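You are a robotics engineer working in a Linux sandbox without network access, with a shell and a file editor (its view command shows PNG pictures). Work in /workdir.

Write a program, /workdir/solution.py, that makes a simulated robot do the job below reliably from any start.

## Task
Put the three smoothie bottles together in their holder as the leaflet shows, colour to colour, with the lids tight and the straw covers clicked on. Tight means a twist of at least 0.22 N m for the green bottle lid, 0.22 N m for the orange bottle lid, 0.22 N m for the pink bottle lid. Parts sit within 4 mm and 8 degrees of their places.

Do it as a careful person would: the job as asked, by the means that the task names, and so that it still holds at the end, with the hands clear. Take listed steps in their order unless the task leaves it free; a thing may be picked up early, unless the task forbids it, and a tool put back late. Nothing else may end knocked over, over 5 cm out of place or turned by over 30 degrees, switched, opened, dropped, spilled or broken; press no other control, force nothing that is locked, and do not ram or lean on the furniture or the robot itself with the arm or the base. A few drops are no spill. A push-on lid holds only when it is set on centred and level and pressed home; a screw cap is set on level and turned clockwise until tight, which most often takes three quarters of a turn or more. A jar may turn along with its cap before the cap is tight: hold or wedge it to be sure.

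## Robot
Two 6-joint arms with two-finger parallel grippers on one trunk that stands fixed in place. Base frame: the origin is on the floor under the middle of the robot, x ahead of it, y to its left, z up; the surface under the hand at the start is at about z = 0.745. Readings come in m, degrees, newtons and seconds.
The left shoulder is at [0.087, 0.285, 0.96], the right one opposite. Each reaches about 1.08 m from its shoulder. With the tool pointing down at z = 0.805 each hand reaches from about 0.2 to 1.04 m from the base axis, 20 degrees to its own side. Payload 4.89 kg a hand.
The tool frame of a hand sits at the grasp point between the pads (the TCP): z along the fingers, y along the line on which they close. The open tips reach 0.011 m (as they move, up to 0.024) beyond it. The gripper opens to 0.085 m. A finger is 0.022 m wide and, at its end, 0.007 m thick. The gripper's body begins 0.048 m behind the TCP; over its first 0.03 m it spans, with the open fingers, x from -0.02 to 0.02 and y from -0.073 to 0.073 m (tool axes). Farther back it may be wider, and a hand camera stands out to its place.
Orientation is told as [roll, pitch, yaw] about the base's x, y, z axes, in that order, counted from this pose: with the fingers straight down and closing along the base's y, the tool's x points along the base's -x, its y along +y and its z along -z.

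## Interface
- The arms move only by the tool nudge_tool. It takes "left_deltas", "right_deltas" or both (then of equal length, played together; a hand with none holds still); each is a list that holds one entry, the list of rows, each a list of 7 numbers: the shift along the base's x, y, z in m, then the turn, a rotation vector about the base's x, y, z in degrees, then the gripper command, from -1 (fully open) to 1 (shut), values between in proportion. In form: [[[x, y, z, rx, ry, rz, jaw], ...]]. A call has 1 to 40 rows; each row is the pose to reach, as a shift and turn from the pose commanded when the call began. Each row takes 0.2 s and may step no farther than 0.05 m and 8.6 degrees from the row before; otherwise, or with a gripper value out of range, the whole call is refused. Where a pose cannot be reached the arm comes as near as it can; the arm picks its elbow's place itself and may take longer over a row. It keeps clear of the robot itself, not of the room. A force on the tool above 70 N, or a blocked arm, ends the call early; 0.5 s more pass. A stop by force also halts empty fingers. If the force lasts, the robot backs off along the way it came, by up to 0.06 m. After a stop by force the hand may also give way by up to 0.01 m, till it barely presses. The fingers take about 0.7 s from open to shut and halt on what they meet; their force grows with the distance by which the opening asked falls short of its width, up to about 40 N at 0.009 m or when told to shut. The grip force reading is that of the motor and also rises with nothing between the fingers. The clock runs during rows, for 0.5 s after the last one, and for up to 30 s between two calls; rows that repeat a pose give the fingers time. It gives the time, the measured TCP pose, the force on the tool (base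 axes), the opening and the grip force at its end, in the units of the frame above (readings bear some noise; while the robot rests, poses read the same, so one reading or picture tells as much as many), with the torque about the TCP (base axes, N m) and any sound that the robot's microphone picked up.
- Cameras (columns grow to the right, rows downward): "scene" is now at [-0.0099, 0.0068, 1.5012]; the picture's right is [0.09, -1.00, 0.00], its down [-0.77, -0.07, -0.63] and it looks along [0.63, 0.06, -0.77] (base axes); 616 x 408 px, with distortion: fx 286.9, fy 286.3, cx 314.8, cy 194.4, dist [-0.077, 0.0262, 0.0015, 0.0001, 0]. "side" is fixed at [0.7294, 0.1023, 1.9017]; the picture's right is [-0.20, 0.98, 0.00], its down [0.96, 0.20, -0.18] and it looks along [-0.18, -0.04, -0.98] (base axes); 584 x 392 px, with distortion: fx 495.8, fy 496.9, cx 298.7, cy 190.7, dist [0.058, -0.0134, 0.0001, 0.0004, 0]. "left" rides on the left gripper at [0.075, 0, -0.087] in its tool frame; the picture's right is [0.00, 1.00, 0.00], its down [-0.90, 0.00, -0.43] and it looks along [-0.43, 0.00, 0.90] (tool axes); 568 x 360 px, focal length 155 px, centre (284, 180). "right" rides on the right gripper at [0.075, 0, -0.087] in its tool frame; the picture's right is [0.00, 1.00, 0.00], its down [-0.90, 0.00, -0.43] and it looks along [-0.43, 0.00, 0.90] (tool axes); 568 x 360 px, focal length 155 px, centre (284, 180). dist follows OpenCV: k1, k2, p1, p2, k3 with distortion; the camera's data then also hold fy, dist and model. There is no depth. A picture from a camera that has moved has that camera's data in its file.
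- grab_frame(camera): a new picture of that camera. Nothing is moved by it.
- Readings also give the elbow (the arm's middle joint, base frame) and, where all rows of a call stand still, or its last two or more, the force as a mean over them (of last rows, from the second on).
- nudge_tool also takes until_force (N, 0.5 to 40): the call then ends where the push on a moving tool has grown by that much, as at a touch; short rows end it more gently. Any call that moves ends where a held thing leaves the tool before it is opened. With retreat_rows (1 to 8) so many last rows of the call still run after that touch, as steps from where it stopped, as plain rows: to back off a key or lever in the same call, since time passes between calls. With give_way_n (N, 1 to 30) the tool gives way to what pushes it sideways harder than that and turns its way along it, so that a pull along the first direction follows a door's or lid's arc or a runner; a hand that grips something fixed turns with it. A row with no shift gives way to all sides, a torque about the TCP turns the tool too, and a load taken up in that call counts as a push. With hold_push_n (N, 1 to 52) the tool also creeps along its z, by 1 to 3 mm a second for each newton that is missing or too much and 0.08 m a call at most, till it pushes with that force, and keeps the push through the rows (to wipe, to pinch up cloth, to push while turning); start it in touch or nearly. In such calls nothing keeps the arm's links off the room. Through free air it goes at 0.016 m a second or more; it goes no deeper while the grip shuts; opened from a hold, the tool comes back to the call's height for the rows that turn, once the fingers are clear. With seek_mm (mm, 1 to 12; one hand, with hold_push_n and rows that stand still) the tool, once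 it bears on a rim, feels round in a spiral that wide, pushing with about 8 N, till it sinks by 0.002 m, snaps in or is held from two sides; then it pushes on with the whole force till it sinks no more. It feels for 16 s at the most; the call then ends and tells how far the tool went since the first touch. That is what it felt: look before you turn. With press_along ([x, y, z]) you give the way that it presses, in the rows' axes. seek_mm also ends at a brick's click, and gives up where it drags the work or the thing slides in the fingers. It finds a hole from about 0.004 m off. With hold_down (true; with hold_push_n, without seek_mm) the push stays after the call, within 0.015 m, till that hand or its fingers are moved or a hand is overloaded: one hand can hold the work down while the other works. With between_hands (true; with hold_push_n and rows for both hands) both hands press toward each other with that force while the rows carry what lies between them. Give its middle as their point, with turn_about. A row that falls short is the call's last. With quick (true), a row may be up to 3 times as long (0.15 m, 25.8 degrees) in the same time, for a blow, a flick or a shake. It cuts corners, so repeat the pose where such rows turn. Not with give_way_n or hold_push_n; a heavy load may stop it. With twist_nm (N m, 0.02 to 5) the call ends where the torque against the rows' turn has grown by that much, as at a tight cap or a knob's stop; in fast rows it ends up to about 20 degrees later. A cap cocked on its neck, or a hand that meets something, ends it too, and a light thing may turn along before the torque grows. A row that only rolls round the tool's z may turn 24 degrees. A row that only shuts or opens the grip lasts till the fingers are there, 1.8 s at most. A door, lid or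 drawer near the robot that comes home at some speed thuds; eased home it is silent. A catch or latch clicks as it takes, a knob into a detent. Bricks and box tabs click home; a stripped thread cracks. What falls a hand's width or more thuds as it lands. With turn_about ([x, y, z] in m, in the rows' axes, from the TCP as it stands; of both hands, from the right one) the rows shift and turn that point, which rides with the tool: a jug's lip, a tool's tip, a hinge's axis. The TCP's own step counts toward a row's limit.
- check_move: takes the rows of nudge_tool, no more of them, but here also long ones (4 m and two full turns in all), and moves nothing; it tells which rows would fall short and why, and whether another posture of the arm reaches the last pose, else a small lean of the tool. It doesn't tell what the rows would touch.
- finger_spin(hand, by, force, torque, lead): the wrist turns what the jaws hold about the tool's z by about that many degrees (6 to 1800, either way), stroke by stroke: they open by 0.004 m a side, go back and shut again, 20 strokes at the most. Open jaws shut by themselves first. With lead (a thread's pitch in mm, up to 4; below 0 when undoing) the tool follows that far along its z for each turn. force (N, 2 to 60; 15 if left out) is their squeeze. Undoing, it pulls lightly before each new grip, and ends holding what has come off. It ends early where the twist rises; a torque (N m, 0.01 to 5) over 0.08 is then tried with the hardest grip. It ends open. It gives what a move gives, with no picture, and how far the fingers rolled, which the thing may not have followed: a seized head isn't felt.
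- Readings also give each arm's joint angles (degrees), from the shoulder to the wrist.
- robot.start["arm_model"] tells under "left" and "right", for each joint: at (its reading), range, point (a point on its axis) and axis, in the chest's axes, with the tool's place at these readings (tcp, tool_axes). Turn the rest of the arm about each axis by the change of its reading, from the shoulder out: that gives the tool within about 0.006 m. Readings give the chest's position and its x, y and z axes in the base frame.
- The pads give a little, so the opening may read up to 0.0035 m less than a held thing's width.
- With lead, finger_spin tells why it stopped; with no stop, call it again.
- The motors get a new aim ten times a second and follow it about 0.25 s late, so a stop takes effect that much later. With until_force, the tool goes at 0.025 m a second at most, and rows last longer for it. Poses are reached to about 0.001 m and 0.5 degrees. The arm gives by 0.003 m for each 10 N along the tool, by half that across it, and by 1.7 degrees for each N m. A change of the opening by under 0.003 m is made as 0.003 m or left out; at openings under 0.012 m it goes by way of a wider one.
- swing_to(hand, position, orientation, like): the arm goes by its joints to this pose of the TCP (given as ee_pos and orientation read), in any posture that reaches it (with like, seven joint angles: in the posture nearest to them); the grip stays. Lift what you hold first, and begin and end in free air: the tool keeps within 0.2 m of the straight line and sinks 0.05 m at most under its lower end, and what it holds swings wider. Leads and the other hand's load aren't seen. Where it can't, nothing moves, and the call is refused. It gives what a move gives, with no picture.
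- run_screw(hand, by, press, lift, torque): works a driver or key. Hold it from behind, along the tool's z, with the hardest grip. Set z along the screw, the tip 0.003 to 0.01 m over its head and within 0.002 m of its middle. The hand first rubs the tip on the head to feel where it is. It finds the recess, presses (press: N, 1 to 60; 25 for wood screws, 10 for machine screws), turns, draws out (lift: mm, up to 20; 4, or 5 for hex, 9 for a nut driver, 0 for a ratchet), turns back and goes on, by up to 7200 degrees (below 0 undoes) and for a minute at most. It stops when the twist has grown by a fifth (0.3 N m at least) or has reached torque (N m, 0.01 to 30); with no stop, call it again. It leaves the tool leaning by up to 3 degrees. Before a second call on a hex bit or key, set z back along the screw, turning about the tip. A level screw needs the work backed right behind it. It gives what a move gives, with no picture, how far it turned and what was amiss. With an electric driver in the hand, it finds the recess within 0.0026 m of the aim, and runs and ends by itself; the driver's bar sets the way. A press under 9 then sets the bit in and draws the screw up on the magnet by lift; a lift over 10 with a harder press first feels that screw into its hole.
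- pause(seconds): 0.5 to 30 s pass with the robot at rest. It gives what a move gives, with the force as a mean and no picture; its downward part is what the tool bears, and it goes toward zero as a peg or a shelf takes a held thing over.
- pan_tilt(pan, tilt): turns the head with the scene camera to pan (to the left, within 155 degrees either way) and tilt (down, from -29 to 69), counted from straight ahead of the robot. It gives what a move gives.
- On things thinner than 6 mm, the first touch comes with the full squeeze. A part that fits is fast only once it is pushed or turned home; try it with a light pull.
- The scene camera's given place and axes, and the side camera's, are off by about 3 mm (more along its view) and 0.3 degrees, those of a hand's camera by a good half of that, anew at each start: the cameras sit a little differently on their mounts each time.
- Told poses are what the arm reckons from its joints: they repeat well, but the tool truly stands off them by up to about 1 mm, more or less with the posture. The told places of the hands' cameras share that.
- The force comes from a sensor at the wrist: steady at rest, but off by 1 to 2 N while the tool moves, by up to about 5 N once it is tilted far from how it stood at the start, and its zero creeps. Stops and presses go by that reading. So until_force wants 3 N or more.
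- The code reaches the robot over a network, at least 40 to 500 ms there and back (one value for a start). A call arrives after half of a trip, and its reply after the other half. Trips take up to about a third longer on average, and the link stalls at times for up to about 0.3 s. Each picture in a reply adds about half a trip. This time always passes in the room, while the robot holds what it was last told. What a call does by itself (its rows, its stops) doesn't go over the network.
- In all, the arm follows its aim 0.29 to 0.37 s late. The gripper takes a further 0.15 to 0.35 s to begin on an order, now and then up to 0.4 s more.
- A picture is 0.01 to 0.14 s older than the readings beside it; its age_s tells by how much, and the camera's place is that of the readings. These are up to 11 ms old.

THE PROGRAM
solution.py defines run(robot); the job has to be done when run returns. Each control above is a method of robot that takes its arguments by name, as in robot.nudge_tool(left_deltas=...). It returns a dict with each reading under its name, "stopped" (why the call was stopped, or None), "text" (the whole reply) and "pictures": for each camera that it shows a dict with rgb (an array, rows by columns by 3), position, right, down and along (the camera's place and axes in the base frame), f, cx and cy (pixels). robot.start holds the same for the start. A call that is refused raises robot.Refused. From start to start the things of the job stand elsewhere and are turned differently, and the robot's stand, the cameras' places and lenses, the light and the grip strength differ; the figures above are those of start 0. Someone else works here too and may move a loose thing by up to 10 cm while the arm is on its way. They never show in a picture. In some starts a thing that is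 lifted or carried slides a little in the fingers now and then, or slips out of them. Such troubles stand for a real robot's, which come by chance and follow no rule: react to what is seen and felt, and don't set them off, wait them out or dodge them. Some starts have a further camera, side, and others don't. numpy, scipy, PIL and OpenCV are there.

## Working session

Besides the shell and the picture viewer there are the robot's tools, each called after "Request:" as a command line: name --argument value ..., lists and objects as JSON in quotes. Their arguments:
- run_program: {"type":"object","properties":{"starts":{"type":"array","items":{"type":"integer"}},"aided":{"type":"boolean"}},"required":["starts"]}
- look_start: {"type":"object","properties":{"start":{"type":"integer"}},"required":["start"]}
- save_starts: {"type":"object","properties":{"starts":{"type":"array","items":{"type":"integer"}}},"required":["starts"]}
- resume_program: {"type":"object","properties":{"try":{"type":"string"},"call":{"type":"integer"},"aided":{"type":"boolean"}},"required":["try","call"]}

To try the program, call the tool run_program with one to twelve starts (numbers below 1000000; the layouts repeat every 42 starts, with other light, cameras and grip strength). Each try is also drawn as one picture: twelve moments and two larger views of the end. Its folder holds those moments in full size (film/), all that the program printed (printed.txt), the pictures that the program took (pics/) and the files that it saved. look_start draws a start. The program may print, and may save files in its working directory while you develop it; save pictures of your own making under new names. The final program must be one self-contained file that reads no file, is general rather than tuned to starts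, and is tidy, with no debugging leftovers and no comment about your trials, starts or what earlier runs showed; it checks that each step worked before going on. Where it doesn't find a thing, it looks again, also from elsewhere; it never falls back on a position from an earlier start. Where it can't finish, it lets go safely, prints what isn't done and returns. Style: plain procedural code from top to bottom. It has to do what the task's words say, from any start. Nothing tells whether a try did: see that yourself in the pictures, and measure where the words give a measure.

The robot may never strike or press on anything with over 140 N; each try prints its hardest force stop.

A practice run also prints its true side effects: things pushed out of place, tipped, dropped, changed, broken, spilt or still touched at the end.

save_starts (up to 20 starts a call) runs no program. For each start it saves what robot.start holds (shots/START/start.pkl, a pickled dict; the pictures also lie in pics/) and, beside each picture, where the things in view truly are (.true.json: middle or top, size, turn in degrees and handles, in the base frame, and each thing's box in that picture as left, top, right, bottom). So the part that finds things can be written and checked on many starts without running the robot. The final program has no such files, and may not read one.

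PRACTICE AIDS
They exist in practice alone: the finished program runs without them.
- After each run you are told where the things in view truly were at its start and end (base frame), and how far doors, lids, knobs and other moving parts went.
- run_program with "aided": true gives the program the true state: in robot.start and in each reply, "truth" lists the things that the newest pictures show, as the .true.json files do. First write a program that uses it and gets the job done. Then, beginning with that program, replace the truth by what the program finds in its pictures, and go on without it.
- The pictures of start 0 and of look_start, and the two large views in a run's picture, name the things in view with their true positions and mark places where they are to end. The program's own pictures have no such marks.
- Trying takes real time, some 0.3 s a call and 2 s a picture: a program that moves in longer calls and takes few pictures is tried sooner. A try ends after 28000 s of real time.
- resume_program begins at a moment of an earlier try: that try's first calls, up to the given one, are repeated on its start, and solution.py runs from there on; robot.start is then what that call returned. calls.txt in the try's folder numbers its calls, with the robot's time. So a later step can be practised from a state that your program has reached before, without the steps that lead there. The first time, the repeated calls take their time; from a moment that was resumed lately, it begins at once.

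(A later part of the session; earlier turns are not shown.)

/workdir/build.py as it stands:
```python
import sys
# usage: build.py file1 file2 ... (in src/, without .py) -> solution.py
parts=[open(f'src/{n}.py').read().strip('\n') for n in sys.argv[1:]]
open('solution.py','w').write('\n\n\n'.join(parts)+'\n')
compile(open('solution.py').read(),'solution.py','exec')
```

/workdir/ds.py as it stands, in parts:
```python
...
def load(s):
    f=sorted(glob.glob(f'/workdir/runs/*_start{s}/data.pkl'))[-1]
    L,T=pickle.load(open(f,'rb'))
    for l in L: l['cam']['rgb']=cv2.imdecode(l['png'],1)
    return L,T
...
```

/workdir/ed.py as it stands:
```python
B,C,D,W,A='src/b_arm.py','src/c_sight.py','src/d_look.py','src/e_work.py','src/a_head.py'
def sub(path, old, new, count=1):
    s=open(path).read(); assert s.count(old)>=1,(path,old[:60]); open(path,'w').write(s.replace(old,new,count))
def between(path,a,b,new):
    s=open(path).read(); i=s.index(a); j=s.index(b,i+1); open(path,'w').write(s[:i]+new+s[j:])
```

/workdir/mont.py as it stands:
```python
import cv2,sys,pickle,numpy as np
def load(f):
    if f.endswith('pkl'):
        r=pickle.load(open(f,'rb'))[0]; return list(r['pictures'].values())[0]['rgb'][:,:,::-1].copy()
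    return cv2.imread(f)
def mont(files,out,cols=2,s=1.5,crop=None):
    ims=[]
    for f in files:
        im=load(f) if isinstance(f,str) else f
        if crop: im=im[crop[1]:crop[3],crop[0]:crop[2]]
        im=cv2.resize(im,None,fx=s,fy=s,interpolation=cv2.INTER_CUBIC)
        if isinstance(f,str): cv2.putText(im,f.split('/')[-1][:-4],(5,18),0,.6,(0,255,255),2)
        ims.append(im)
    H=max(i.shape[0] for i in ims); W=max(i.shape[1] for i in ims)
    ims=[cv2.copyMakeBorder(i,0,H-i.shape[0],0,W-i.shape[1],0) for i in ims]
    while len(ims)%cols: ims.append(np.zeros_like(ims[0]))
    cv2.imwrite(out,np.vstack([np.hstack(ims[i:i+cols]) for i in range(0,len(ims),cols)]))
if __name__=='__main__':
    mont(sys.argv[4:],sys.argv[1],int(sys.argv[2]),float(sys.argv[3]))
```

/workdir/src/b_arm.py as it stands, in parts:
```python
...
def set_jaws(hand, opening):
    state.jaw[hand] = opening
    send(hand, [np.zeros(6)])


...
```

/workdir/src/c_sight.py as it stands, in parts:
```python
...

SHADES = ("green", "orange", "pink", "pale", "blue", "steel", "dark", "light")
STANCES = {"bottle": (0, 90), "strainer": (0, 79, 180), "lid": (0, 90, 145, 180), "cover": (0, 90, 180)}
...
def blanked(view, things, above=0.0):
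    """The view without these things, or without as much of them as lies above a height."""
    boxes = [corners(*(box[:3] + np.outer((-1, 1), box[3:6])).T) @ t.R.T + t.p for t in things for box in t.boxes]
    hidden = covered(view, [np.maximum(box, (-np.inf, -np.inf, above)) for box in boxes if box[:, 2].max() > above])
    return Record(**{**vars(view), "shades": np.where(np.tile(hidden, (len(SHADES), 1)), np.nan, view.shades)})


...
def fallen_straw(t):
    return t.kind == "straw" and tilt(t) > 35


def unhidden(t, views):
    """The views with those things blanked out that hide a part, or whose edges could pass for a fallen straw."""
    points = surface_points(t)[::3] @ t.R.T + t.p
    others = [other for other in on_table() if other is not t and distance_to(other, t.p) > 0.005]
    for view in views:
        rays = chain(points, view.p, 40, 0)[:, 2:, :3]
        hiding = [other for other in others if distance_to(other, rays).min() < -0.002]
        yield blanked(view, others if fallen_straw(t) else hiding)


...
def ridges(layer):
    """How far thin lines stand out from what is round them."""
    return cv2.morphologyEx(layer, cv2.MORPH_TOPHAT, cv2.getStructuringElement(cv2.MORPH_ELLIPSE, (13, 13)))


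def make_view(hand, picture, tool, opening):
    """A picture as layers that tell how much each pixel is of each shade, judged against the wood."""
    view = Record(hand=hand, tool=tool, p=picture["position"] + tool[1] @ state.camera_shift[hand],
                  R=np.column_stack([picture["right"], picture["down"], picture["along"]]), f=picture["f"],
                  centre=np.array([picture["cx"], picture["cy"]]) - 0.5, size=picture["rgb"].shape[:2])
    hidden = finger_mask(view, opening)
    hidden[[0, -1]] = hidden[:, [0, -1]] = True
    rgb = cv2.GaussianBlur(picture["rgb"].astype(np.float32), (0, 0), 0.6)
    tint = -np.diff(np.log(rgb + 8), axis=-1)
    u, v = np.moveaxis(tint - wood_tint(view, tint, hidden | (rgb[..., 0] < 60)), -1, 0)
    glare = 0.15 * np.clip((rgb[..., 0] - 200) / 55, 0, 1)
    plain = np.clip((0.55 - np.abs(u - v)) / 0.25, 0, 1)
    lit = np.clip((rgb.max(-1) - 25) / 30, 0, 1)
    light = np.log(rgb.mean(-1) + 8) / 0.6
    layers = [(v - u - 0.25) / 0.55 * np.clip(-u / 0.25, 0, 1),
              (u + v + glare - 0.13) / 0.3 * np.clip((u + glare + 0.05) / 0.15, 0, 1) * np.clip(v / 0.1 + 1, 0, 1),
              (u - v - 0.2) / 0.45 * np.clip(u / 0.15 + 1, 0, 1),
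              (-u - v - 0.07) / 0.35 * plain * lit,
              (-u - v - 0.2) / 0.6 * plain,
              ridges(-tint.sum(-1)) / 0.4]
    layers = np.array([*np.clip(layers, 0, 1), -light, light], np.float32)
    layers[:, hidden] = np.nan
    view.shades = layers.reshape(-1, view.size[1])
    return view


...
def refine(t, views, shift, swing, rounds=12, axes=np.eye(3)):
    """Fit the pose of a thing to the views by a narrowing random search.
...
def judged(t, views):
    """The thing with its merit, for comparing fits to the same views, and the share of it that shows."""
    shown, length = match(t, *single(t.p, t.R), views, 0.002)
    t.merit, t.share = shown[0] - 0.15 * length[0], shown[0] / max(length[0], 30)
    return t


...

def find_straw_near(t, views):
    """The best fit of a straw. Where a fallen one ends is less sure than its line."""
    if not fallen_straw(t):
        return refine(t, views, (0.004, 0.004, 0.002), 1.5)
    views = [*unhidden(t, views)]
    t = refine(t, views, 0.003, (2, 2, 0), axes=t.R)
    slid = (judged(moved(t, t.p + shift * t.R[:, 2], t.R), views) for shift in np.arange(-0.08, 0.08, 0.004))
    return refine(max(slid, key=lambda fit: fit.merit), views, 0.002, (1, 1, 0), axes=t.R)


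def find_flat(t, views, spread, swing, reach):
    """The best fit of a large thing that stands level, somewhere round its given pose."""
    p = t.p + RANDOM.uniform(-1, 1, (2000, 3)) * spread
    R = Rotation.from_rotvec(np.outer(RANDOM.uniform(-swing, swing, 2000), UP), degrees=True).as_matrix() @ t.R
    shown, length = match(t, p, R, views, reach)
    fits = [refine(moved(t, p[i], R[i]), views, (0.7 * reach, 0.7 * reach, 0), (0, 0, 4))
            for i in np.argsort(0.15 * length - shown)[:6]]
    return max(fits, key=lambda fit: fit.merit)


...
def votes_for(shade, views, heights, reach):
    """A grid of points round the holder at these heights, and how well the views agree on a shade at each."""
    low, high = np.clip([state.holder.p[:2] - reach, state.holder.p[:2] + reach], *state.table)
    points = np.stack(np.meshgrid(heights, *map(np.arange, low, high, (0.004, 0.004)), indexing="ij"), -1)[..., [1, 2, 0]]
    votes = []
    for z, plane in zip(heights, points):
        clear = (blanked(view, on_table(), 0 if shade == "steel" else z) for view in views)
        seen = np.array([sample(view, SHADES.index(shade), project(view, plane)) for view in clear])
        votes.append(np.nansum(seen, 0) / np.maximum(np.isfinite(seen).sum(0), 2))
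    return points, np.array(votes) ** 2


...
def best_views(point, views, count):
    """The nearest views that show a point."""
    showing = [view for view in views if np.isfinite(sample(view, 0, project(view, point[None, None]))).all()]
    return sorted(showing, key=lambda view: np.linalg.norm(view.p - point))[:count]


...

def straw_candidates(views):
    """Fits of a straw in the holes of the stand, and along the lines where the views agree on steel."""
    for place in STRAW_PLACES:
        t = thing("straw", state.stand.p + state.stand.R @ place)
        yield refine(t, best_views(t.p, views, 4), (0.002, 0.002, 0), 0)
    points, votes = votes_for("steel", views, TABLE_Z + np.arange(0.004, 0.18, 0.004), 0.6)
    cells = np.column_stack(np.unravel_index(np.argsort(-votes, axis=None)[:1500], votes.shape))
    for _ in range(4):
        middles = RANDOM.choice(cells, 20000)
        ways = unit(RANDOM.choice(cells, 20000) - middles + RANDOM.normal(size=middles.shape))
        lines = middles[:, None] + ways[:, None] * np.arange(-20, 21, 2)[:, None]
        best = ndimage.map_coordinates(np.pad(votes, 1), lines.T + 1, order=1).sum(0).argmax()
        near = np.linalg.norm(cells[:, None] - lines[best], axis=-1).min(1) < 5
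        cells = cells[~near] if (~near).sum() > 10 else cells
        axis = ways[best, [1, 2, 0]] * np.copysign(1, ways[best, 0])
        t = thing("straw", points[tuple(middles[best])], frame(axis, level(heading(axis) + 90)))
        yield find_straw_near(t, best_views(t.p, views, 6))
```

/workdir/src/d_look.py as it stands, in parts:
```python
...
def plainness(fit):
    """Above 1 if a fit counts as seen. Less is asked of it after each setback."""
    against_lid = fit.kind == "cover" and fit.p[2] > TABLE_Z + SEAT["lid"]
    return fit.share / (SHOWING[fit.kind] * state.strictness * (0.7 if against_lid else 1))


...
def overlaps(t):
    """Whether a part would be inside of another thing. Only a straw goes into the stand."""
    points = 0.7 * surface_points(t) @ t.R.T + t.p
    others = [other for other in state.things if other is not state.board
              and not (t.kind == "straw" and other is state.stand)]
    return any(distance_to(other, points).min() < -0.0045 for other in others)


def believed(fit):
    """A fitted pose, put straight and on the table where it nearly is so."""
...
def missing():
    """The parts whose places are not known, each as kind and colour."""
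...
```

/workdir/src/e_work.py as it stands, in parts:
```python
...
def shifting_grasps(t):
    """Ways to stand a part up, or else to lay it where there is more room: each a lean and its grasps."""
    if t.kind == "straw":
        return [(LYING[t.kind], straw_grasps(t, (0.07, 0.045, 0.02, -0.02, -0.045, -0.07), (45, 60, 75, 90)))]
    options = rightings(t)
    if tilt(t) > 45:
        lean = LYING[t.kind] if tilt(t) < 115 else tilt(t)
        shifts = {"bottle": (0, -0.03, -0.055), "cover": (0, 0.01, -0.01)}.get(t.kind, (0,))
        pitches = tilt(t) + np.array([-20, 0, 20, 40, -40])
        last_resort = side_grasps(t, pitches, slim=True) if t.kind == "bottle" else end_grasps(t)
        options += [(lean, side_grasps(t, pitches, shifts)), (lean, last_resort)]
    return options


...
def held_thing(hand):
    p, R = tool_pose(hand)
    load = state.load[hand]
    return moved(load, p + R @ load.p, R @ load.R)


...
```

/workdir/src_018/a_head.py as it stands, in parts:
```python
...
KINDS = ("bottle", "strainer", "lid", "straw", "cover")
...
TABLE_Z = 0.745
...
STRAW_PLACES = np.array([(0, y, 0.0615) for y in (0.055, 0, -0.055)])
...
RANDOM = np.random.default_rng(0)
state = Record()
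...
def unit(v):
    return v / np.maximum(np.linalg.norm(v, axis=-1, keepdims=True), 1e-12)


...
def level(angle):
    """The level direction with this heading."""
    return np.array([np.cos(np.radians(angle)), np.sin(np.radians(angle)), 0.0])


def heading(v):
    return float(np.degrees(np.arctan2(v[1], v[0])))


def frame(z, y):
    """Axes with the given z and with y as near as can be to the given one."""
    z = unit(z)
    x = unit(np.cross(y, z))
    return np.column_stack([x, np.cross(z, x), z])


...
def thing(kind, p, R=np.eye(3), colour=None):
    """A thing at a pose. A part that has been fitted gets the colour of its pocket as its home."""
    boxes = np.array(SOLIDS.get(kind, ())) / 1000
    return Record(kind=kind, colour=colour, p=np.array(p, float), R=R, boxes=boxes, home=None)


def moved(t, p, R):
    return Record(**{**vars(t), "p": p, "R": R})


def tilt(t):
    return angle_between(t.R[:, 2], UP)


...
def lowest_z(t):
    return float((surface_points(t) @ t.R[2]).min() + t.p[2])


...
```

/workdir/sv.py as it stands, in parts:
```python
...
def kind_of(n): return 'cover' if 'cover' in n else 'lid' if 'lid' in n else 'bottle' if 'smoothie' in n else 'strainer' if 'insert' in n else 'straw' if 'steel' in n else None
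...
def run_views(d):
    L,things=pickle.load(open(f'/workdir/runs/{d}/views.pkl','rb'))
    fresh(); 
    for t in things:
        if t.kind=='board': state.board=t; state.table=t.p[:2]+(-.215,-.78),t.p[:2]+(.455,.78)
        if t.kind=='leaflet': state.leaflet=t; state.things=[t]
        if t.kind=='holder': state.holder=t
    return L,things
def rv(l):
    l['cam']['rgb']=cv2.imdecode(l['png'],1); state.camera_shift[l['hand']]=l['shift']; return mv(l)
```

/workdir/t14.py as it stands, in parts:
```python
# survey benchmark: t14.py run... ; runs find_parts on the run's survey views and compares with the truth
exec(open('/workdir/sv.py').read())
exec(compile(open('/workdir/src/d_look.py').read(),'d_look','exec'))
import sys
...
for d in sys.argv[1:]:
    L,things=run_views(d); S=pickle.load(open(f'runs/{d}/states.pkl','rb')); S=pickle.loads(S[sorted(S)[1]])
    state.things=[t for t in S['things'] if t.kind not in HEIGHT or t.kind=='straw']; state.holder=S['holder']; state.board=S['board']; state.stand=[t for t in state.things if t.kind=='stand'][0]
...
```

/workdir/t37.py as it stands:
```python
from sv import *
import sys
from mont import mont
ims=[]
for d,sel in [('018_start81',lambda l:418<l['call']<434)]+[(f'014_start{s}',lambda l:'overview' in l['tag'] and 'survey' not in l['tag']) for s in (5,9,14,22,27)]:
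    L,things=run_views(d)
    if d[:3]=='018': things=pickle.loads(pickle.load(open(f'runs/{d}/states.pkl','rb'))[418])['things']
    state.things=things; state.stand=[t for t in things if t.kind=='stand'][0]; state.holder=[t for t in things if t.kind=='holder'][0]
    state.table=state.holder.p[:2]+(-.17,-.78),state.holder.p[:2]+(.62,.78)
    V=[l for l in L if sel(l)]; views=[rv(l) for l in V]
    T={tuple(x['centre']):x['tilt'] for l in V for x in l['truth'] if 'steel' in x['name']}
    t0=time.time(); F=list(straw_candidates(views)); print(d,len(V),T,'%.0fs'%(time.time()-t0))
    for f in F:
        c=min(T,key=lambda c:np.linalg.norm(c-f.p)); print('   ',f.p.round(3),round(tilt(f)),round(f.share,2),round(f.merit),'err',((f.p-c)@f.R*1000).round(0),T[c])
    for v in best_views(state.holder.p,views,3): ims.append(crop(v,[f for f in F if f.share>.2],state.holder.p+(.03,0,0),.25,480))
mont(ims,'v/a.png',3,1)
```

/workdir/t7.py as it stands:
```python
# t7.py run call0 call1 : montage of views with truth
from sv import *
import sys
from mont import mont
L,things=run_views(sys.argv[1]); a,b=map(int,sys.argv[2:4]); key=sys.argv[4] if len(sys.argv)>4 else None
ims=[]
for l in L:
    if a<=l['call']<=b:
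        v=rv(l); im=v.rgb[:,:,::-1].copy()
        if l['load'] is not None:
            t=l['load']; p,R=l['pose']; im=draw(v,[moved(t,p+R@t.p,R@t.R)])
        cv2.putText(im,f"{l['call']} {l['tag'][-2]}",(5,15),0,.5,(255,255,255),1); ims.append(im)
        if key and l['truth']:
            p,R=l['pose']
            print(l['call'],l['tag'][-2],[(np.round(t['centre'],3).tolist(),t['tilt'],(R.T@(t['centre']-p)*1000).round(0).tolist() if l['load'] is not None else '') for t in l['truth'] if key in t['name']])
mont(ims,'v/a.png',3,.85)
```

```bash
cd /workdir && cat > t40.py <<'EOF'
# t40.py run call : the search that begins at this call, offline
exec(open('/workdir/sv.py').read())
exec(compile(open('/workdir/src/d_look.py').read(),'d_look','exec'))
import sys
def note(*a): print('  ',*a)
d=sys.argv[1]; L,things=run_views(d); SS=pickle.load(open(f'runs/{d}/states.pkl','rb')); calls=sorted(SS)+[99999]
for c in map(int,sys.argv[2:]):
    S=pickle.loads(SS[c]); vars(state).update(S); state.load={}
    state.stand=[t for t in state.things if t.kind=='stand'][0]
    state.table=state.holder.p[:2]+(-.17,-.78),state.holder.p[:2]+(.62,.78); state.strictness=1
    LL=[l for l in L if c<l['call']<=calls[calls.index(c)+1]]; V=[rv(l) for l in LL]
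    print(c,len(V),missing())
    for k,col in dict.fromkeys(missing()):
        print(' truth',{(x['name'],*x['centre'],x['tilt']) for l in LL for x in l['truth'] or () if kind_of(x['name'])==k and (col or '') in x['name']})
        for s in (candidates,perched_candidates) if k!='straw' else (lambda k,c,V:straw_candidates(V),):
            t0=time.time(); F=[believed(f) for f in s(k,col,V)]
            print(' ',s.__name__,'%.0fs'%(time.time()-t0),[(*f.p.round(3).tolist(),round(tilt(f)),round(plainness(f),2),round(f.merit),'X'*overlaps(f)) for f in sorted(F,key=plainness,reverse=True)[:4]])
EOF
grep -n "> advance cover" runs/018_start74/log.txt | tail -14 | tr '\n' ' '; python t40.py 018_start74 $(grep "> advance cover pink" runs/018_start74/log.txt | awk '{print $1}' | head -4) | sed 's/np.float64//g'
```

```text
195: 482  858.7 > advance cover green 205: 507  901.6 > advance cover orange 210: 527  934.3 > advance cover orange 215: 547  971.0 > advance cover orange 225: 572 1013.5 > advance cover pink 230: 599 1058.2 > advance cover pink 235: 626 1103.2 > advance cover pink 240: 652 1144.3 > advance cover pink 245: 678 1182.0 > advance cover pink 250: 705 1226.8 > advance cover pink 255: 731 1266.9 > advance cover pink 260: 757 1306.3 > advance cover pink 265: 784 1350.9 > advance cover pink 270: 810 1392.1 > advance cover pink 572 12 [('cover', 'pink')]
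 truth {('pink straw cover', 1.074, -0.42, 0.759, 90)}
  candidates 0s [(1.073, -0.422, 0.759, 88, (2.06), 193, '')]
  perched_candidates 3s [(0.481, -0.066, 0.809, 62, (1.68), 49, 'X'), (0.529, -0.071, 0.871, 60, (1.39), 20, 'X'), (0.525, -0.08, 0.844, 81, (1.2), 47, 'X'), (0.502, -0.073, 0.89, 81, (1.09), 68, 'X')]
599 12 [('cover', 'pink')]
 truth {('pink straw cover', 1.074, -0.42, 0.759, 90)}
  candidates 0s [(1.074, -0.422, 0.759, 89, (2.09), 125, '')]
  perched_candidates 3s [(0.481, -0.068, 0.806, 84, (1.65), 53, 'X'), (0.528, -0.062, 0.839, 65, (1.61), 49, 'X'), (0.515, -0.085, 0.839, 82, (1.43), 47, 'X'), (0.519, -0.061, 0.895, 60, (1.09), 60, 'X')]
626 12 [('cover', 'pink')]
 truth {('pink straw cover', 1.074, -0.42, 0.759, 90)}
  candidates 1s [(1.07, -0.421, 0.759, 88, (2.08), 125, '')]
  perched_candidates 3s [(0.48, -0.067, 0.811, 76, (1.69), 50, 'X'), (0.529, -0.061, 0.848, 75, (1.42), 60, 'X'), (0.512, -0.059, 0.902, 142, (0.92), 76, 'X'), (0.833, -0.037, 0.787, 119, (0.68), 49, 'X')]
652 12 [('cover', 'pink')]
 truth {('pink straw cover', 1.074, -0.42, 0.759, 90)}
  candidates 0s [(1.073, -0.422, 0.759, 88, (2.11), 233, '')]
  perched_candidates 3s [(0.481, -0.067, 0.803, 79, (1.56), 46, 'X'), (0.528, -0.06, 0.843, 84, (1.47), 48, 'X'), (0.517, -0.076, 0.89, 75, (1.22), 77, 'X'), (0.491, -0.083, 0.819, 56, (1.06), 25, 'X')]
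```

```bash
cd /workdir && cat > mkresume.py <<'EOF'
# mkresume.py run call : writes src/dev_resume.py, which restores the program's state of that moment
import sys,pickle,base64
S=pickle.load(open(f'runs/{sys.argv[1]}/states.pkl','rb')); c=int(sys.argv[2])
open('src/dev_resume.py','w').write(f'''import pickle,base64
_wake=wake
def wake(robot):
    _wake(robot); vars(state).update(pickle.loads(base64.b64decode({base64.b64encode(S[c])!r})))
    state.stand=[t for t in state.things if t.kind=='stand'][0]
    state.table=state.holder.p[:2]+(-.17,-.78),state.holder.p[:2]+(.62,.78)
def survey(): pass
def calibrate(hand): pass
''')
EOF
cat > src/dev_release.py <<'EOF'
_follow=follow; _R=Record(rng=None,count={})
import sys as _sys
def follow(hand,path,**k):
    load=state.load[hand]
    if _R.rng is None: _R.rng=np.random.default_rng(int(abs(state.robot.start['left_ee_pos'][1])*1e5)+SEED)
    if load and _sys._getframe(1).f_code.co_name=='travel' and _R.count.get(load.kind,0)<LIMIT[load.kind] and _R.rng.random()<CHANCE[load.kind]:
        _R.count[load.kind]=_R.count.get(load.kind,0)+1
        n=_R.rng.integers(1,len(path[0])+1)
        if _follow(hand,(path[0][:n],path[1][:n])): return True
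        note('RELEASE',load.kind,held_thing(hand).p.round(3),round(tilt(held_thing(hand))))
        set_jaws(hand,load.width+.012); set_jaws(hand,0)
        return True
    return _follow(hand,path,**k)
SEED=0
LIMIT=dict(bottle=1,strainer=1,lid=1,straw=2,cover=2)
CHANCE=dict(bottle=.2,strainer=.25,lid=.25,straw=.4,cover=.25)
EOF
sed -n '/advance straw/,$p' runs/018_start81/log.txt | head -30; python t40.py 018_start81 418 | sed 's/np.float64//g'
```

```text
 401  752.8 > advance straw green
 410  772.0 studied straw None left 4 [0.7568 0.1752 0.841 ] 0 0.53 dz -1.0
 412  773.7 before grasp straw [-0.1  0.7  0. ] 0.63 lean 0 0.024
 415  779.7 gripped straw 0.0075 34.9 [-0.2, 0.2, 0.1]
 418  781.4   text ['heard: thud', 'stopped in row 8 (left hand): the held thing left the tool; the commanded pose is now the measured one']
 418  783.7 SETBACK advance straw green the left arm was stopped on its way | stopped in row 8 (left hand): the held thing left the tool; the commanded pose is now the measured one
 418  783.7 > advance straw green
 418  783.7 LOST straw [0.634 0.134 1.028]
 433  806.8 holder [2.3 0.4 0. ] -0.9 0.46
 442  825.5 holder [-0.3 -0.4  0. ] -0.5 0.48
 442  825.5 at seat straw end 4 [ 0.6 -1.9  0. ] 0.0 0.29
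 442  825.5 > advance straw orange
 450  839.1 studied straw None left 4 [0.7568 0.1198 0.841 ] 0 0.52 dz -1.4
 452  840.8 before grasp straw [0.8 0.3 0. ] 0.42 lean 0 0.024
 455  846.8 gripped straw 0.0075 35.5 [-0.7, 0.0, 0.5]
 459  851.6 holder [-0.2 -0.2  0. ] -0.9 0.5
 459  851.6 aim straw [0.6138 0.1212 0.8925] 0.63 [-0.7 -0.1  0. ] -0.4
 465  865.9 lowered straw (0, 0) True 2.7 [-0.3, 0.2, 0.3]
 469  870.3 at seat straw end 1 [-1.3 -2.3  0. ] 0.0 0.43
 469  870.3 > advance straw pink
 477  883.8 studied straw None left 4 [0.7569 0.065  0.841 ] 0 0.56 dz -1.3
 479  885.5 before grasp straw [-0.4  1.   0. ] 0.66 lean 0 0.024
 482  891.7 gripped straw 0.0075 35.1 [0.0, 0.7, 0.1]
 486  895.5 holder [ 0.  -0.7  0. ] -1.2 0.37
 486  895.5 aim straw [0.614  0.0365 0.8925] 0.65 [1.  0.3 0. ] -0.3
 492  910.3 lowered straw (0, 0) True 2.9 [-0.5, 0.9, 0.6]
 496  914.9 at seat straw end 1 [-1.3  3.1  0. ] 0.0 0.78
 496  914.9 > advance cover green
 505  935.0 studied cover green right 4 [ 0.6464 -0.1969  0.7707] 91 0.91 dz 0.8
 507  939.2 before grasp cover [ 0.2 -0.2  0. ] 0.97 lean 38 0.043
418 11 [('straw', None)]
 truth {('steel straw', 0.706, 0.074, 0.761, 90), ('steel straw', 0.756, 0.066, 0.841, 0), ('steel straw', 0.756, 0.121, 0.841, 0)}
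  <lambda> 4s [(0.705, 0.074, 0.761, 90, (2.32), 507, ''), (0.706, 0.075, 0.761, 80, (2.16), 433, ''), (0.756, 0.065, 0.841, 0, (2.07), 354, ''), (0.706, 0.066, 0.755, 67, (1.88), 360, '')]
```

```bash
cd /workdir && python mkresume.py 018_start81 418 && cat > src/dev_x.py <<'EOF'
LIMIT.update(straw=4,cover=0); CHANCE.update(straw=.35)
KINDS_ALL=KINDS
_assemble=assemble
def assemble(kind,trouble):
    if kind=='straw': _assemble(kind,trouble)
def make_room(kind): pass
EOF
python build.py a_head b_arm c_sight d_look e_work dev_resume dev_release dev_x dev_log
```

```text
(no output)
```

Request:
resume_program --try "018_start81" --call 418 --aided true

```text
start 81: the program ran to its end; ended at 1179 s after 208 calls; force stops 0; side effects: none; picture: runs/019_start81/film.png
truly, at the start (base frame, m): green smoothie bottle middle [0.699, 0.083, 0.819], turned 114.0 degrees; strainer insert middle [0.804, 0.454, 0.772], turned -41.0 degrees; steel straw middle [0.756, 0.175, 0.841], turned -90.0 degrees; orange smoothie bottle middle [0.511, 0.405, 0.819], turned -170.0 degrees; strainer insert middle [0.849, 0.37, 0.765], turned -109.0 degrees; steel straw middle [0.756, 0.12, 0.841], turned -90.0 degrees; pink smoothie bottle middle [0.603, 0.437, 0.819], turned -56.0 degrees; strainer insert middle [0.633, 0.52, 0.76], turned 85.0 degrees; steel straw middle [0.756, 0.065, 0.841], turned -90.0 degrees; green bottle lid middle [0.631, -0.273, 0.771], turned 105.0 degrees; green straw cover middle [0.647, -0.201, 0.77], turned 72.0 degrees; orange bottle lid middle [0.57, -0.101, 0.775], turned 164.0 degrees; orange straw cover middle [0.802, 0.184, 0.77], turned -119.0 degrees; pink bottle lid middle [0.667, -0.081, 0.775], turned 93.0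 degrees; pink straw cover middle [0.739, -0.075, 0.77], turned -88.0 degrees; bottle holder middle [0.611, 0.12, 0.784], turned -90.0 degrees
truly, at the end (base frame, m): green smoothie bottle middle [0.615, 0.207, 0.824], turned 84.0 degrees; strainer insert middle [0.614, 0.122, 0.879], turned 5.0 degrees; steel straw middle [0.615, 0.124, 0.85], turned 153.0 degrees; orange smoothie bottle middle [0.614, 0.122, 0.824], turned 175.0 degrees; strainer insert middle [0.615, 0.206, 0.879], turned 51.0 degrees; steel straw middle [0.614, 0.207, 0.85], turned -136.0 degrees; pink smoothie bottle middle [0.613, 0.037, 0.824], turned -96.0 degrees; strainer insert middle [0.613, 0.037, 0.879], turned 25.0 degrees; steel straw middle [0.611, -0.04, 0.841], turned -47.0 degrees; green bottle lid middle [0.615, 0.207, 0.893], turned 36.0 degrees; green straw cover middle [0.647, -0.198, 0.77], turned 96.0 degrees; orange bottle lid middle [0.614, 0.122, 0.893], turned -106.0 degrees; orange straw cover middle [0.801, 0.181, 0.77], turned -100.0 degrees; pink bottle lid middle [0.613, 0.037, 0.893], turned 98.0 degrees; pink straw cover middle [0.741, -0.077, 0.771], turned -60.0 degrees
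Not done: the straw at the pink pocket.
Not done: the cover at the green pocket.
Not done: the cover at the orange pocket.
Not done: the cover at the pink pocket.
fitted 11 setbacks 10  cpu 28
```

```bash
cd /workdir && cut -c1-220 runs/019_start81/log.txt
```

```text
   0  783.7 > survey
   0  783.7 LOST straw [0.634 0.134 1.028]
   0  783.7 > calibrate right
   0  783.7 > calibrate left
   0  783.7 > advance straw green
  15  806.9 holder [2.1 0.5 0. ] -0.8 0.46
  24  825.9 holder [-0.2 -0.3  0. ] -0.5 0.48
  24  825.9 at seat straw end 4 [ 1.  -2.5  0. ] 0.0 0.14
  24  825.9 found straw None [0.706 0.091 0.761] 90 0.68 candidates
  24  825.9 > advance straw green
  32  843.3 studied straw None left 4 [0.7568 0.1202 0.841 ] 0 0.53 dz -1.4
  34  845.0 before grasp straw [ 0.6 -0.2  0. ] 0.4 lean 0 0.024
  37  851.0 gripped straw 0.0075 34.9 [-1.1, 0.7, 0.1]
  41  856.5 holder [ 0.6 -0.3  0. ] -0.6 0.48
  41  856.5 aim straw [0.6159 0.2063 0.8925] 0.74 [ 0.8 -0.2  0. ] -0.2
  47  871.4 lowered straw (0, 0) True -0.4 [-0.5, 0.3, 0.7]
  51  875.9 at seat straw end 1 [-1.2 -0.   0. ] 0.0 0.73
  51  875.9 > advance straw orange
  59  890.4 studied straw None left 4 [0.706 0.077 0.761] 90 0.69 dz 2.0
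  61  896.0 before grasp straw [-0.1  2.7  0. ] 0.82 lean 30 0.024
  64  901.6 gripped straw 0.0075 34.9 [0.2, 0.5, 3.5]
  68  905.9 holder [-1.6 -0.1  0. ] -0.8 0.38
  68  905.9 aim straw [0.6124 0.1216 0.8925] 0.42 [-2.6  0.4  0. ] -0.1
  74  921.2 lowered straw (0, 0) False -4.0 [-1.1, -0.4, -0.5]
  78  925.7 at seat straw end 1 [-1.2 -1.3  0. ] 0.0 0.43
  86  940.4 holder [0.9 0.1 0. ] -0.6 0.45
  86  940.4 at seat straw end 4 [-1.  -1.6  0. ] 0.0 0.73
  86  940.4 > advance straw pink
  94  953.6 studied straw None left 4 [0.7563 0.065  0.841 ] 0 0.58 dz -1.3
  96  955.6 before grasp straw [0.3 1.1 0. ] 0.69 lean 0 0.024
  99  961.6 gripped straw 0.0075 34.3 [-0.4, 0.5, 0.3]
 102  965.3 RELEASE straw [ 0.61  -0.04   0.931] 0
 103  965.3   text ['heard: thud']
 104  968.2 SETBACK advance straw pink the left arm was stopped on its way | None
 104  968.2 > advance straw pink
 104  968.2 LOST straw [ 0.611 -0.039  0.932]
 121  993.8 holder [-0.4  0.6  0. ] -0.8 0.39
 130 1013.4 holder [ 0.3 -0.3  0. ] -0.5 0.41
 130 1013.4 at seat straw end 4 [ 3.3 -1.1  0. ] 0.0 0.02
 130 1013.4 SETBACK advance straw pink a straw is not to be found | None
 130 1013.4 > advance straw pink
 145 1045.9 holder [0.1 1.3 0. ] -0.6 0.41
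 154 1065.7 holder [-0.  -1.4  0. ] -0.5 0.41
 154 1065.7 at seat straw end 4 [ 3.1 -0.7  0. ] 0.0 0.02
 154 1065.7 found straw None [1.2   0.507 0.749] 90 0.29 candidates
 154 1065.7 > advance straw pink
 158 1077.0 studied straw None left 2 [1.1978 0.5755 0.749 ] 90 0.27 dz 1.4
 159 1081.8 SETBACK advance straw pink there is no room to take the straw | None
 159 1081.8 > advance straw pink
 165 1091.2 studied straw None left 3 [1.1973 0.5679 0.749 ] 90 0.26 dz 2.0
 166 1095.7 SETBACK advance straw pink there is no room to take the straw | None
 166 1095.7 > advance straw pink
 172 1105.5 studied straw None left 3 [1.1973 0.5783 0.749 ] 90 0.27 dz 1.6
 173 1109.8 SETBACK advance straw pink there is no room to take the straw | None
 173 1109.8 > advance straw pink
 179 1118.8 studied straw None left 3 [1.1995 0.5818 0.749 ] 90 0.25 dz -0.3
 180 1123.3 SETBACK advance straw pink there is no room to take the straw | None
 180 1123.3 > advance straw pink
 186 1134.0 studied straw None left 3 [1.1987 0.5761 0.749 ] 90 0.26 dz 0.5
 187 1138.4 SETBACK advance straw pink there is no room to take the straw | None
 187 1138.4 > advance straw pink
 193 1147.7 studied straw None left 3 [1.1969 0.5843 0.749 ] 90 0.26 dz 2.0
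 194 1152.2 SETBACK advance straw pink there is no room to take the straw | None
 194 1152.2 > advance straw pink
 200 1161.2 studied straw None left 3 [1.1987 0.5771 0.749 ] 90 0.26 dz 0.5
 201 1165.5 SETBACK advance straw pink there is no room to take the straw | None
 201 1165.5 > advance straw pink
 207 1174.5 studied straw None left 3 [1.1972 0.577  0.752 ] 92 0.26 dz -1.3
 208 1179.0 SETBACK advance straw pink there is no room to take the straw | None
 208 1179.0 > park left
 208 1179.0 > park right
```

```bash
cd /workdir && python t7.py 019_start81 105 130 steel | tail -3 | cut -c1-250
```

```text
126 views_round [([0.615, 0.124, 0.85], 3, ''), ([0.614, 0.207, 0.85], 0, ''), ([0.611, -0.04, 0.841], 0, '')]
128 views_round [([0.615, 0.124, 0.85], 3, ''), ([0.614, 0.207, 0.85], 0, ''), ([0.611, -0.04, 0.841], 0, '')]
130 views_round [([0.615, 0.124, 0.85], 3, ''), ([0.614, 0.207, 0.85], 0, ''), ([0.611, -0.04, 0.841], 0, '')]
```

View /workdir/v/a.png

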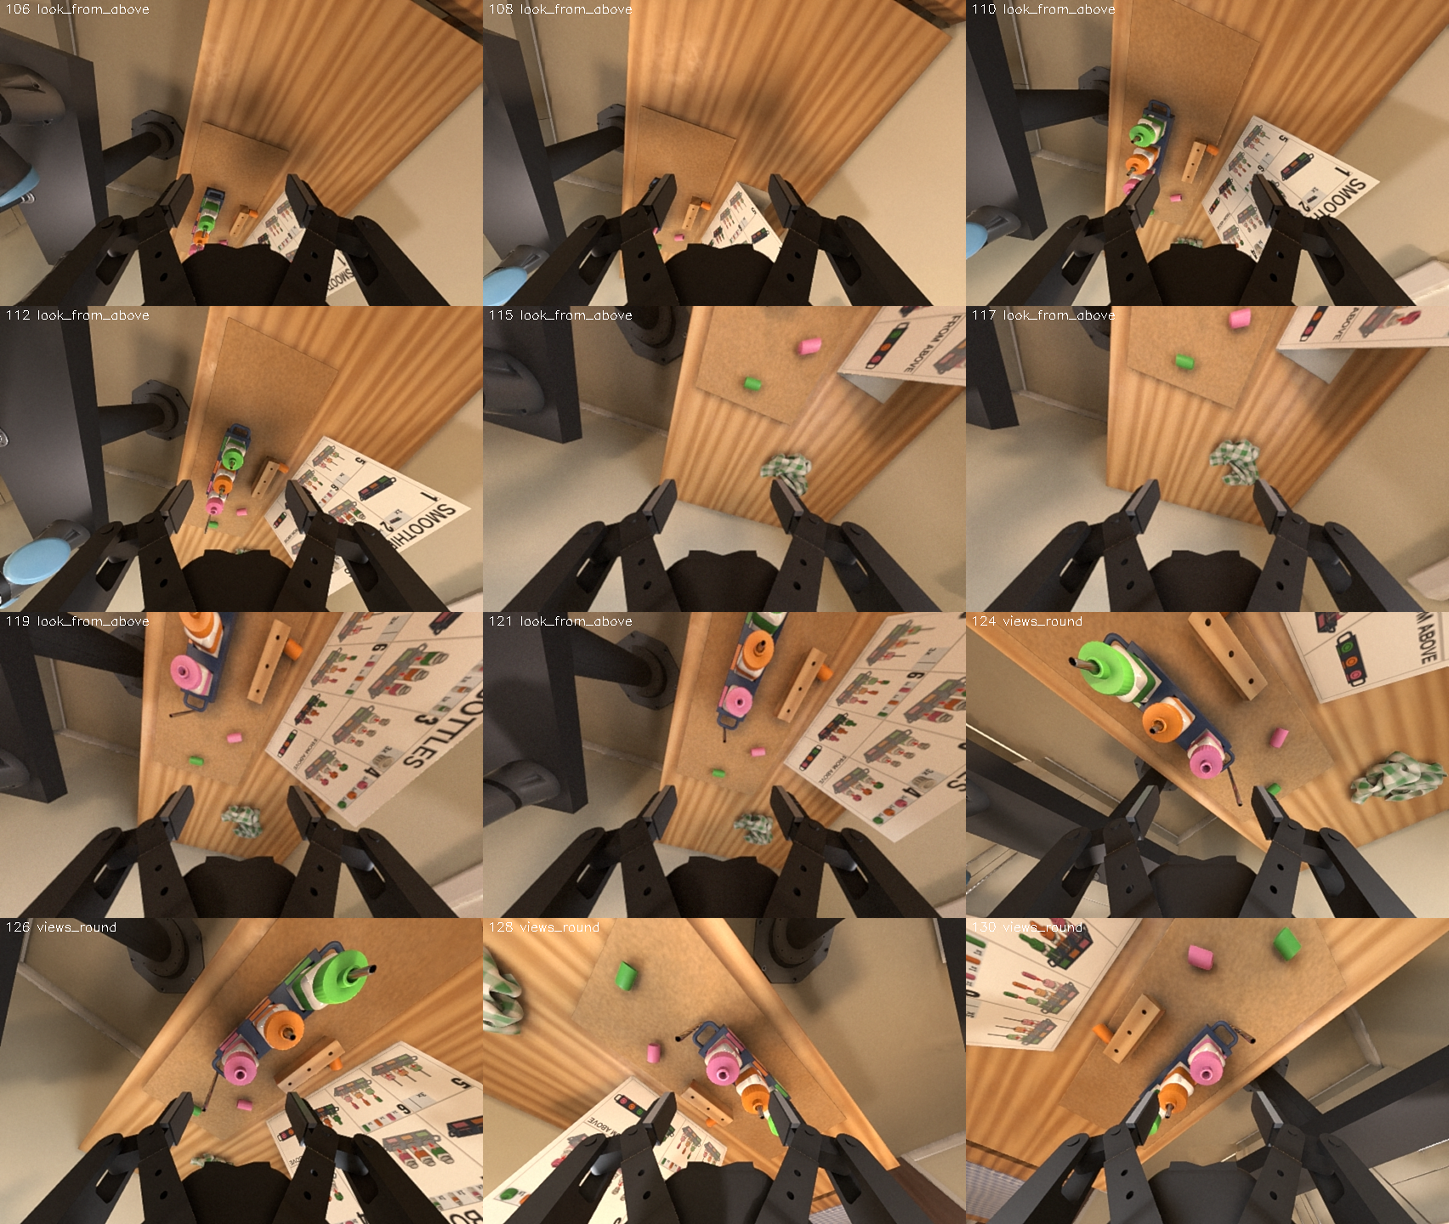

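```bash
cd /workdir && cat > /tmp/e1.py <<'EOF'
exec(open('/workdir/ed.py').read())
sub(C,'"blue", "steel", "dark"','"blue", "steel", "streak", "dark"')
sub(C,'''ridges(-tint.sum(-1)) / 0.4]''','''ridges(-tint.sum(-1)) / 0.4,
              ridges(-light) / 0.7]''')
sub(C,'''0 if shade == "steel" else z)''','''0 if shade in ("steel", "streak") else z)''')
s=open(C).read(); i=s.index('def straw_candidates')
open(C,'w').write(s[:i]+'''def likely_lines(shade, views, reach, leans):
    """Straws along the lines on which most views agree on a shade, leaning within these limits."""
    points, votes = votes_for(shade, views, TABLE_Z + np.arange(0.004, 0.22, 0.004), reach)
    cells = np.column_stack(np.unravel_index(np.argsort(-votes, axis=None)[:1500], votes.shape))
    for _ in range(4):
        middles = RANDOM.choice(cells, 20000)
        ways = unit(RANDOM.choice(cells, 20000) - middles + RANDOM.normal(size=middles.shape))
        ways *= np.copysign(1, ways[:, :1])
        lean = np.degrees(np.arccos(ways[:, 0]))
        lines = middles[:, None] + ways[:, None] * np.arange(-20, 21, 2)[:, None]
        sums = ndimage.map_coordinates(np.pad(votes, 1), lines.T + 1, order=1).sum(0)
        best = np.argmax(sums * (lean >= leans[0]) * (lean <= leans[1]))
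        near = np.linalg.norm(cells[:, None] - lines[best], axis=-1).min(1) < 5
        cells = cells[~near] if (~near).sum() > 10 else cells
        axis = ways[best, [1, 2, 0]]
        yield thing("straw", points[tuple(middles[best])], frame(axis, level(heading(axis) + 90)))


def straw_candidates(views):
    """Fits of a straw in the holes of the stand, and wherever the views hint at one that lies or leans."""
    for place in STRAW_PLACES:
        t = thing("straw", state.stand.p + state.stand.R @ place)
        yield refine(t, best_views(t.p, views, 4), (0.002, 0.002, 0), 0)
    for t in (*likely_lines("steel", views, 0.45, (35, 90)), *likely_lines("streak", views, 0.25, (0, 35))):
        yield find_straw_near(t, [*unhidden(t, best_views(t.p, views, 6))])
''')
between(C,'def find_straw_near','def find_flat','''def find_straw_near(t, views):
    """The best fit of a straw. Where it ends is less sure than its line."""
    t = refine(t, views, 0.003, (2, 2, 0), axes=t.R)
    slid = [moved(t, t.p + shift * t.R[:, 2], t.R) for shift in np.arange(-0.08, 0.08, 0.004)]
    fits = [judged(fit, views) for fit in slid if lowest_z(fit) > min(lowest_z(t), TABLE_Z) - 0.004]
    return refine(max(fits, key=lambda fit: fit.merit), views, 0.002, (1, 1, 0), axes=t.R)


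''')
sub(C,'''        yield blanked(view, others if fallen_straw(t) else hiding)''','''        yield blanked(view, others if t.kind == "straw" else hiding)''')
sub(C,'could pass for a fallen straw','could pass for a straw')
s=open('t37.py').read()
s=s.replace("for d,sel in [","for d,sel in [('019_start81',lambda l:104<l['call']<131),('019_start81',lambda l:130<l['call']<155),").replace("    state.things=things; state.stand","    if d[:3]=='019': things=pickle.loads(pickle.load(open(f'runs/{d}/states.pkl','rb'))[104])['things']\n    state.things=things; state.stand").replace("    for f in F:\n","    for f in sorted(F,key=lambda f:-f.merit)[:5]:\n").replace("if f.share>.2]","if f.share>.3]")
open('t37.py','w').write(s)
EOF
python /tmp/e1.py && timeout 550 python t37.py
```

```text
019_start81 12 {(0.615, 0.124, 0.85): 3, (0.614, 0.207, 0.85): 0, (0.611, -0.04, 0.841): 0} 8s
    [ 0.611 -0.04   0.84 ] 0 0.77 383 err [-0.  0. -1.] 0
    [0.954 0.426 0.746] 91 0.21 48 err [ 108.  335. -225.] 0
    [0.757 0.119 0.841] 0 0.21 44 err [142.  -5.  -9.] 3
    [0.868 0.381 0.911] 88 0.21 22 err [ -56. -248.  184.] 0
    [0.757 0.175 0.841] 0 0.17 15 err [143. -32.  -9.] 0
019_start81 11 {(0.615, 0.124, 0.85): 3, (0.614, 0.207, 0.85): 0, (0.611, -0.04, 0.841): 0} 8s
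    [ 0.612 -0.037  0.839] 2 0.78 335 err [-2.  1. -2.] 0
    [0.951 0.426 0.749] 91 0.23 49 err [ 106.  332. -224.] 0
    [0.758 0.119 0.841] 0 0.2 36 err [143.  -5.  -9.] 3
    [0.757 0.064 0.841] 0 0.19 32 err [142. -60.  -9.] 3
    [0.863 0.405 0.942] 65 0.18 7 err [-216.   52. -246.] 0
018_start81 7 {(0.706, 0.074, 0.761): 90, (0.756, 0.121, 0.841): 0, (0.756, 0.066, 0.841): 0} 6s
    [0.705 0.073 0.762] 87 0.59 275 err [-0. -1.  1.] 90
    [0.705 0.055 0.762] 89 0.57 275 err [ -1.   0. -19.] 90
    [0.756 0.066 0.841] 0 0.5 175 err [-0. -0.  0.] 0
    [0.756 0.12  0.841] 0 0.43 115 err [-0. -1.  0.] 0
    [0.69  0.053 0.814] 40 0.38 99 err [-46.  20.  31.] 90
014_start5 8 {(0.513, -0.15, 0.761): 90, (0.436, 0.03, 0.809): 58, (0.517, -0.07, 0.802): 60} 6s
    [0.427 0.018 0.823] 59 0.72 180 err [-4.  2. 20.] 58
    [ 0.506 -0.171  0.765] 85 0.52 125 err [ -6.   0. -22.] 90
    [ 0.499 -0.214  0.79 ] 58 0.45 61 err [10. -3. 71.] 90
    [ 0.603 -0.09   0.841] 0 0.25 50 err [ 86. -20.  39.] 60
    [ 0.4   -0.03   0.874] 39 0.28 46 err [  4. -31.  90.] 58
014_start9 8 {(0.502, 0.249, 0.761): 90, (0.522, 0.169, 0.792): 112, (0.417, 0.092, 0.822): 59} 7s
    [0.498 0.252 0.762] 90 0.71 334 err [-1.  1. -5.] 90
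    [0.513 0.164 0.797] 68 0.74 126 err [-1.  0. 11.] 112
    [0.511 0.162 0.823] 45 0.6 80 err [-13.   1.  31.] 112
    [ 0.608 -0.033  0.841] 0 0.27 63 err [  86. -202.   49.] 112
    [0.605 0.023 0.841] 0 0.18 18 err [  83. -146.   49.] 112
014_start14 8 {(0.613, -0.208, 0.761): 90, (0.58, -0.051, 0.761): 90, (0.244, -0.18, 0.004): 90} 7s
    [ 0.58  -0.05   0.762] 90 0.57 274 err [-1.  0. -1.] 90
    [ 0.611 -0.21   0.767] 93 0.5 151 err [-6. -2.  1.] 90
    [ 0.618 -0.272  0.797] 65 0.34 68 err [-5. -5. 74.] 90
    [ 0.684 -0.044  0.805] 33 0.29 57 err [ -34. -102.   36.] 90
    [ 0.656 -0.085  0.841] 0 0.26 56 err [ 76. -34.  80.] 90
014_start22 8 {(0.444, 0.23, 0.761): 90, (0.44, 0.186, 0.845): 12, (0.492, -0.002, 0.761): 90} 7s
    [ 0.499 -0.024  0.76 ] 90 0.63 223 err [  1.   1. -23.] 90
    [0.482 0.019 0.785] 61 0.62 124 err [-10.   1.  32.] 90
    [0.44  0.241 0.764] 82 0.51 123 err [ -4.  -0. -11.] 90
    [0.481 0.018 0.801] 40 0.57 85 err [-8.  1. 45.] 90
    [0.557 0.015 0.841] 0 0.28 69 err [65. 17. 80.] 90
014_start27 8 {(0.496, -0.131, 0.811): 90, (0.588, -0.115, 0.84): 9, (0.229, -0.84, 0.004): 90} 7s
    [ 0.524 -0.128  0.813] 91 0.53 149 err [ -1.  -0. -28.] 90
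    [ 0.554 -0.142  0.845] 38 0.42 83 err [ -7. -43.  -4.] 9
    [ 0.578 -0.081  0.916] 31 0.56 48 err [-51. -34.  58.] 9
    [ 0.542 -0.156  0.874] 43 0.46 28 err [22.  6. 67.] 9
    [ 0.617 -0.083  0.823] 35 0.3 17 err [-27.   1. -38.] 9
```

```bash
cd /workdir && cat > /tmp/e1.py <<'EOF'
exec(open('/workdir/ed.py').read())
sub(D,'''    if t.kind == "straw":
        seen = find_straw_near(t, views)
''','''    if t.kind == "straw" and tilt(t) < 1:
        seen = refine(t, views, (0.004, 0.004, 0.002), 1.5)
    elif t.kind == "straw":
        seen = find_straw_near(t, [*unhidden(t, views)])
''')
EOF
python /tmp/e1.py && cat > src/dev_x.py <<'EOF'
LIMIT.update(straw=5,cover=3); CHANCE.update(straw=.45,cover=.3); SEED=1
EOF
python build.py a_head b_arm c_sight d_look e_work dev_resume dev_release dev_x dev_log
```

```text
(no output)
```

Request:
resume_program --try "018_start81" --call 418 --aided true

```text
start 81: the program ran to its end; ended at 1775 s after 528 calls; force stops 0; side effects: go cover orange on the floor; picture: runs/020_start81/film.png
truly, at the start (base frame, m): green smoothie bottle middle [0.699, 0.083, 0.819], turned 114.0 degrees; strainer insert middle [0.804, 0.454, 0.772], turned -41.0 degrees; steel straw middle [0.756, 0.175, 0.841], turned -90.0 degrees; orange smoothie bottle middle [0.511, 0.405, 0.819], turned -170.0 degrees; strainer insert middle [0.849, 0.37, 0.765], turned -109.0 degrees; steel straw middle [0.756, 0.12, 0.841], turned -90.0 degrees; pink smoothie bottle middle [0.603, 0.437, 0.819], turned -56.0 degrees; strainer insert middle [0.633, 0.52, 0.76], turned 85.0 degrees; steel straw middle [0.756, 0.065, 0.841], turned -90.0 degrees; green bottle lid middle [0.631, -0.273, 0.771], turned 105.0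 degrees; green straw cover middle [0.647, -0.201, 0.77], turned 72.0 degrees; orange bottle lid middle [0.57, -0.101, 0.775], turned 164.0 degrees; orange straw cover middle [0.802, 0.184, 0.77], turned -119.0 degrees; pink bottle lid middle [0.667, -0.081, 0.775], turned 93.0 degrees; pink straw cover middle [0.739, -0.075, 0.77], turned -88.0 degrees; bottle holder middle [0.611, 0.12, 0.784], turned -90.0 degrees
truly, at the end (base frame, m): green smoothie bottle middle [0.615, 0.207, 0.824], turned 86.0 degrees; steel straw middle [0.614, 0.207, 0.85], turned -17.0 degrees; orange smoothie bottle middle [0.614, 0.122, 0.824], turned 174.0 degrees; steel straw middle [0.614, 0.123, 0.85], turned -136.0 degrees; pink smoothie bottle middle [0.613, 0.037, 0.824], turned -95.0 degrees; steel straw middle [0.614, 0.037, 0.85], turned 91.0 degrees; green bottle lid middle [0.615, 0.207, 0.893], turned 37.0 degrees; green straw cover middle [0.615, 0.207, 0.921], turned 27.0 degrees; orange bottle lid middle [0.614, 0.122, 0.893], turned -106.0 degrees; orange straw cover middle [0.385, 0.642, 0.014], turned 173.0 degrees; pink bottle lid middle [0.613, 0.037, 0.893], turned 99.0 degrees; pink straw cover middle [0.613, 0.037, 0.921], turned -132.0 degrees
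Not done: the cover at the orange pocket.
fitted 14 setbacks 11  cpu 55
```

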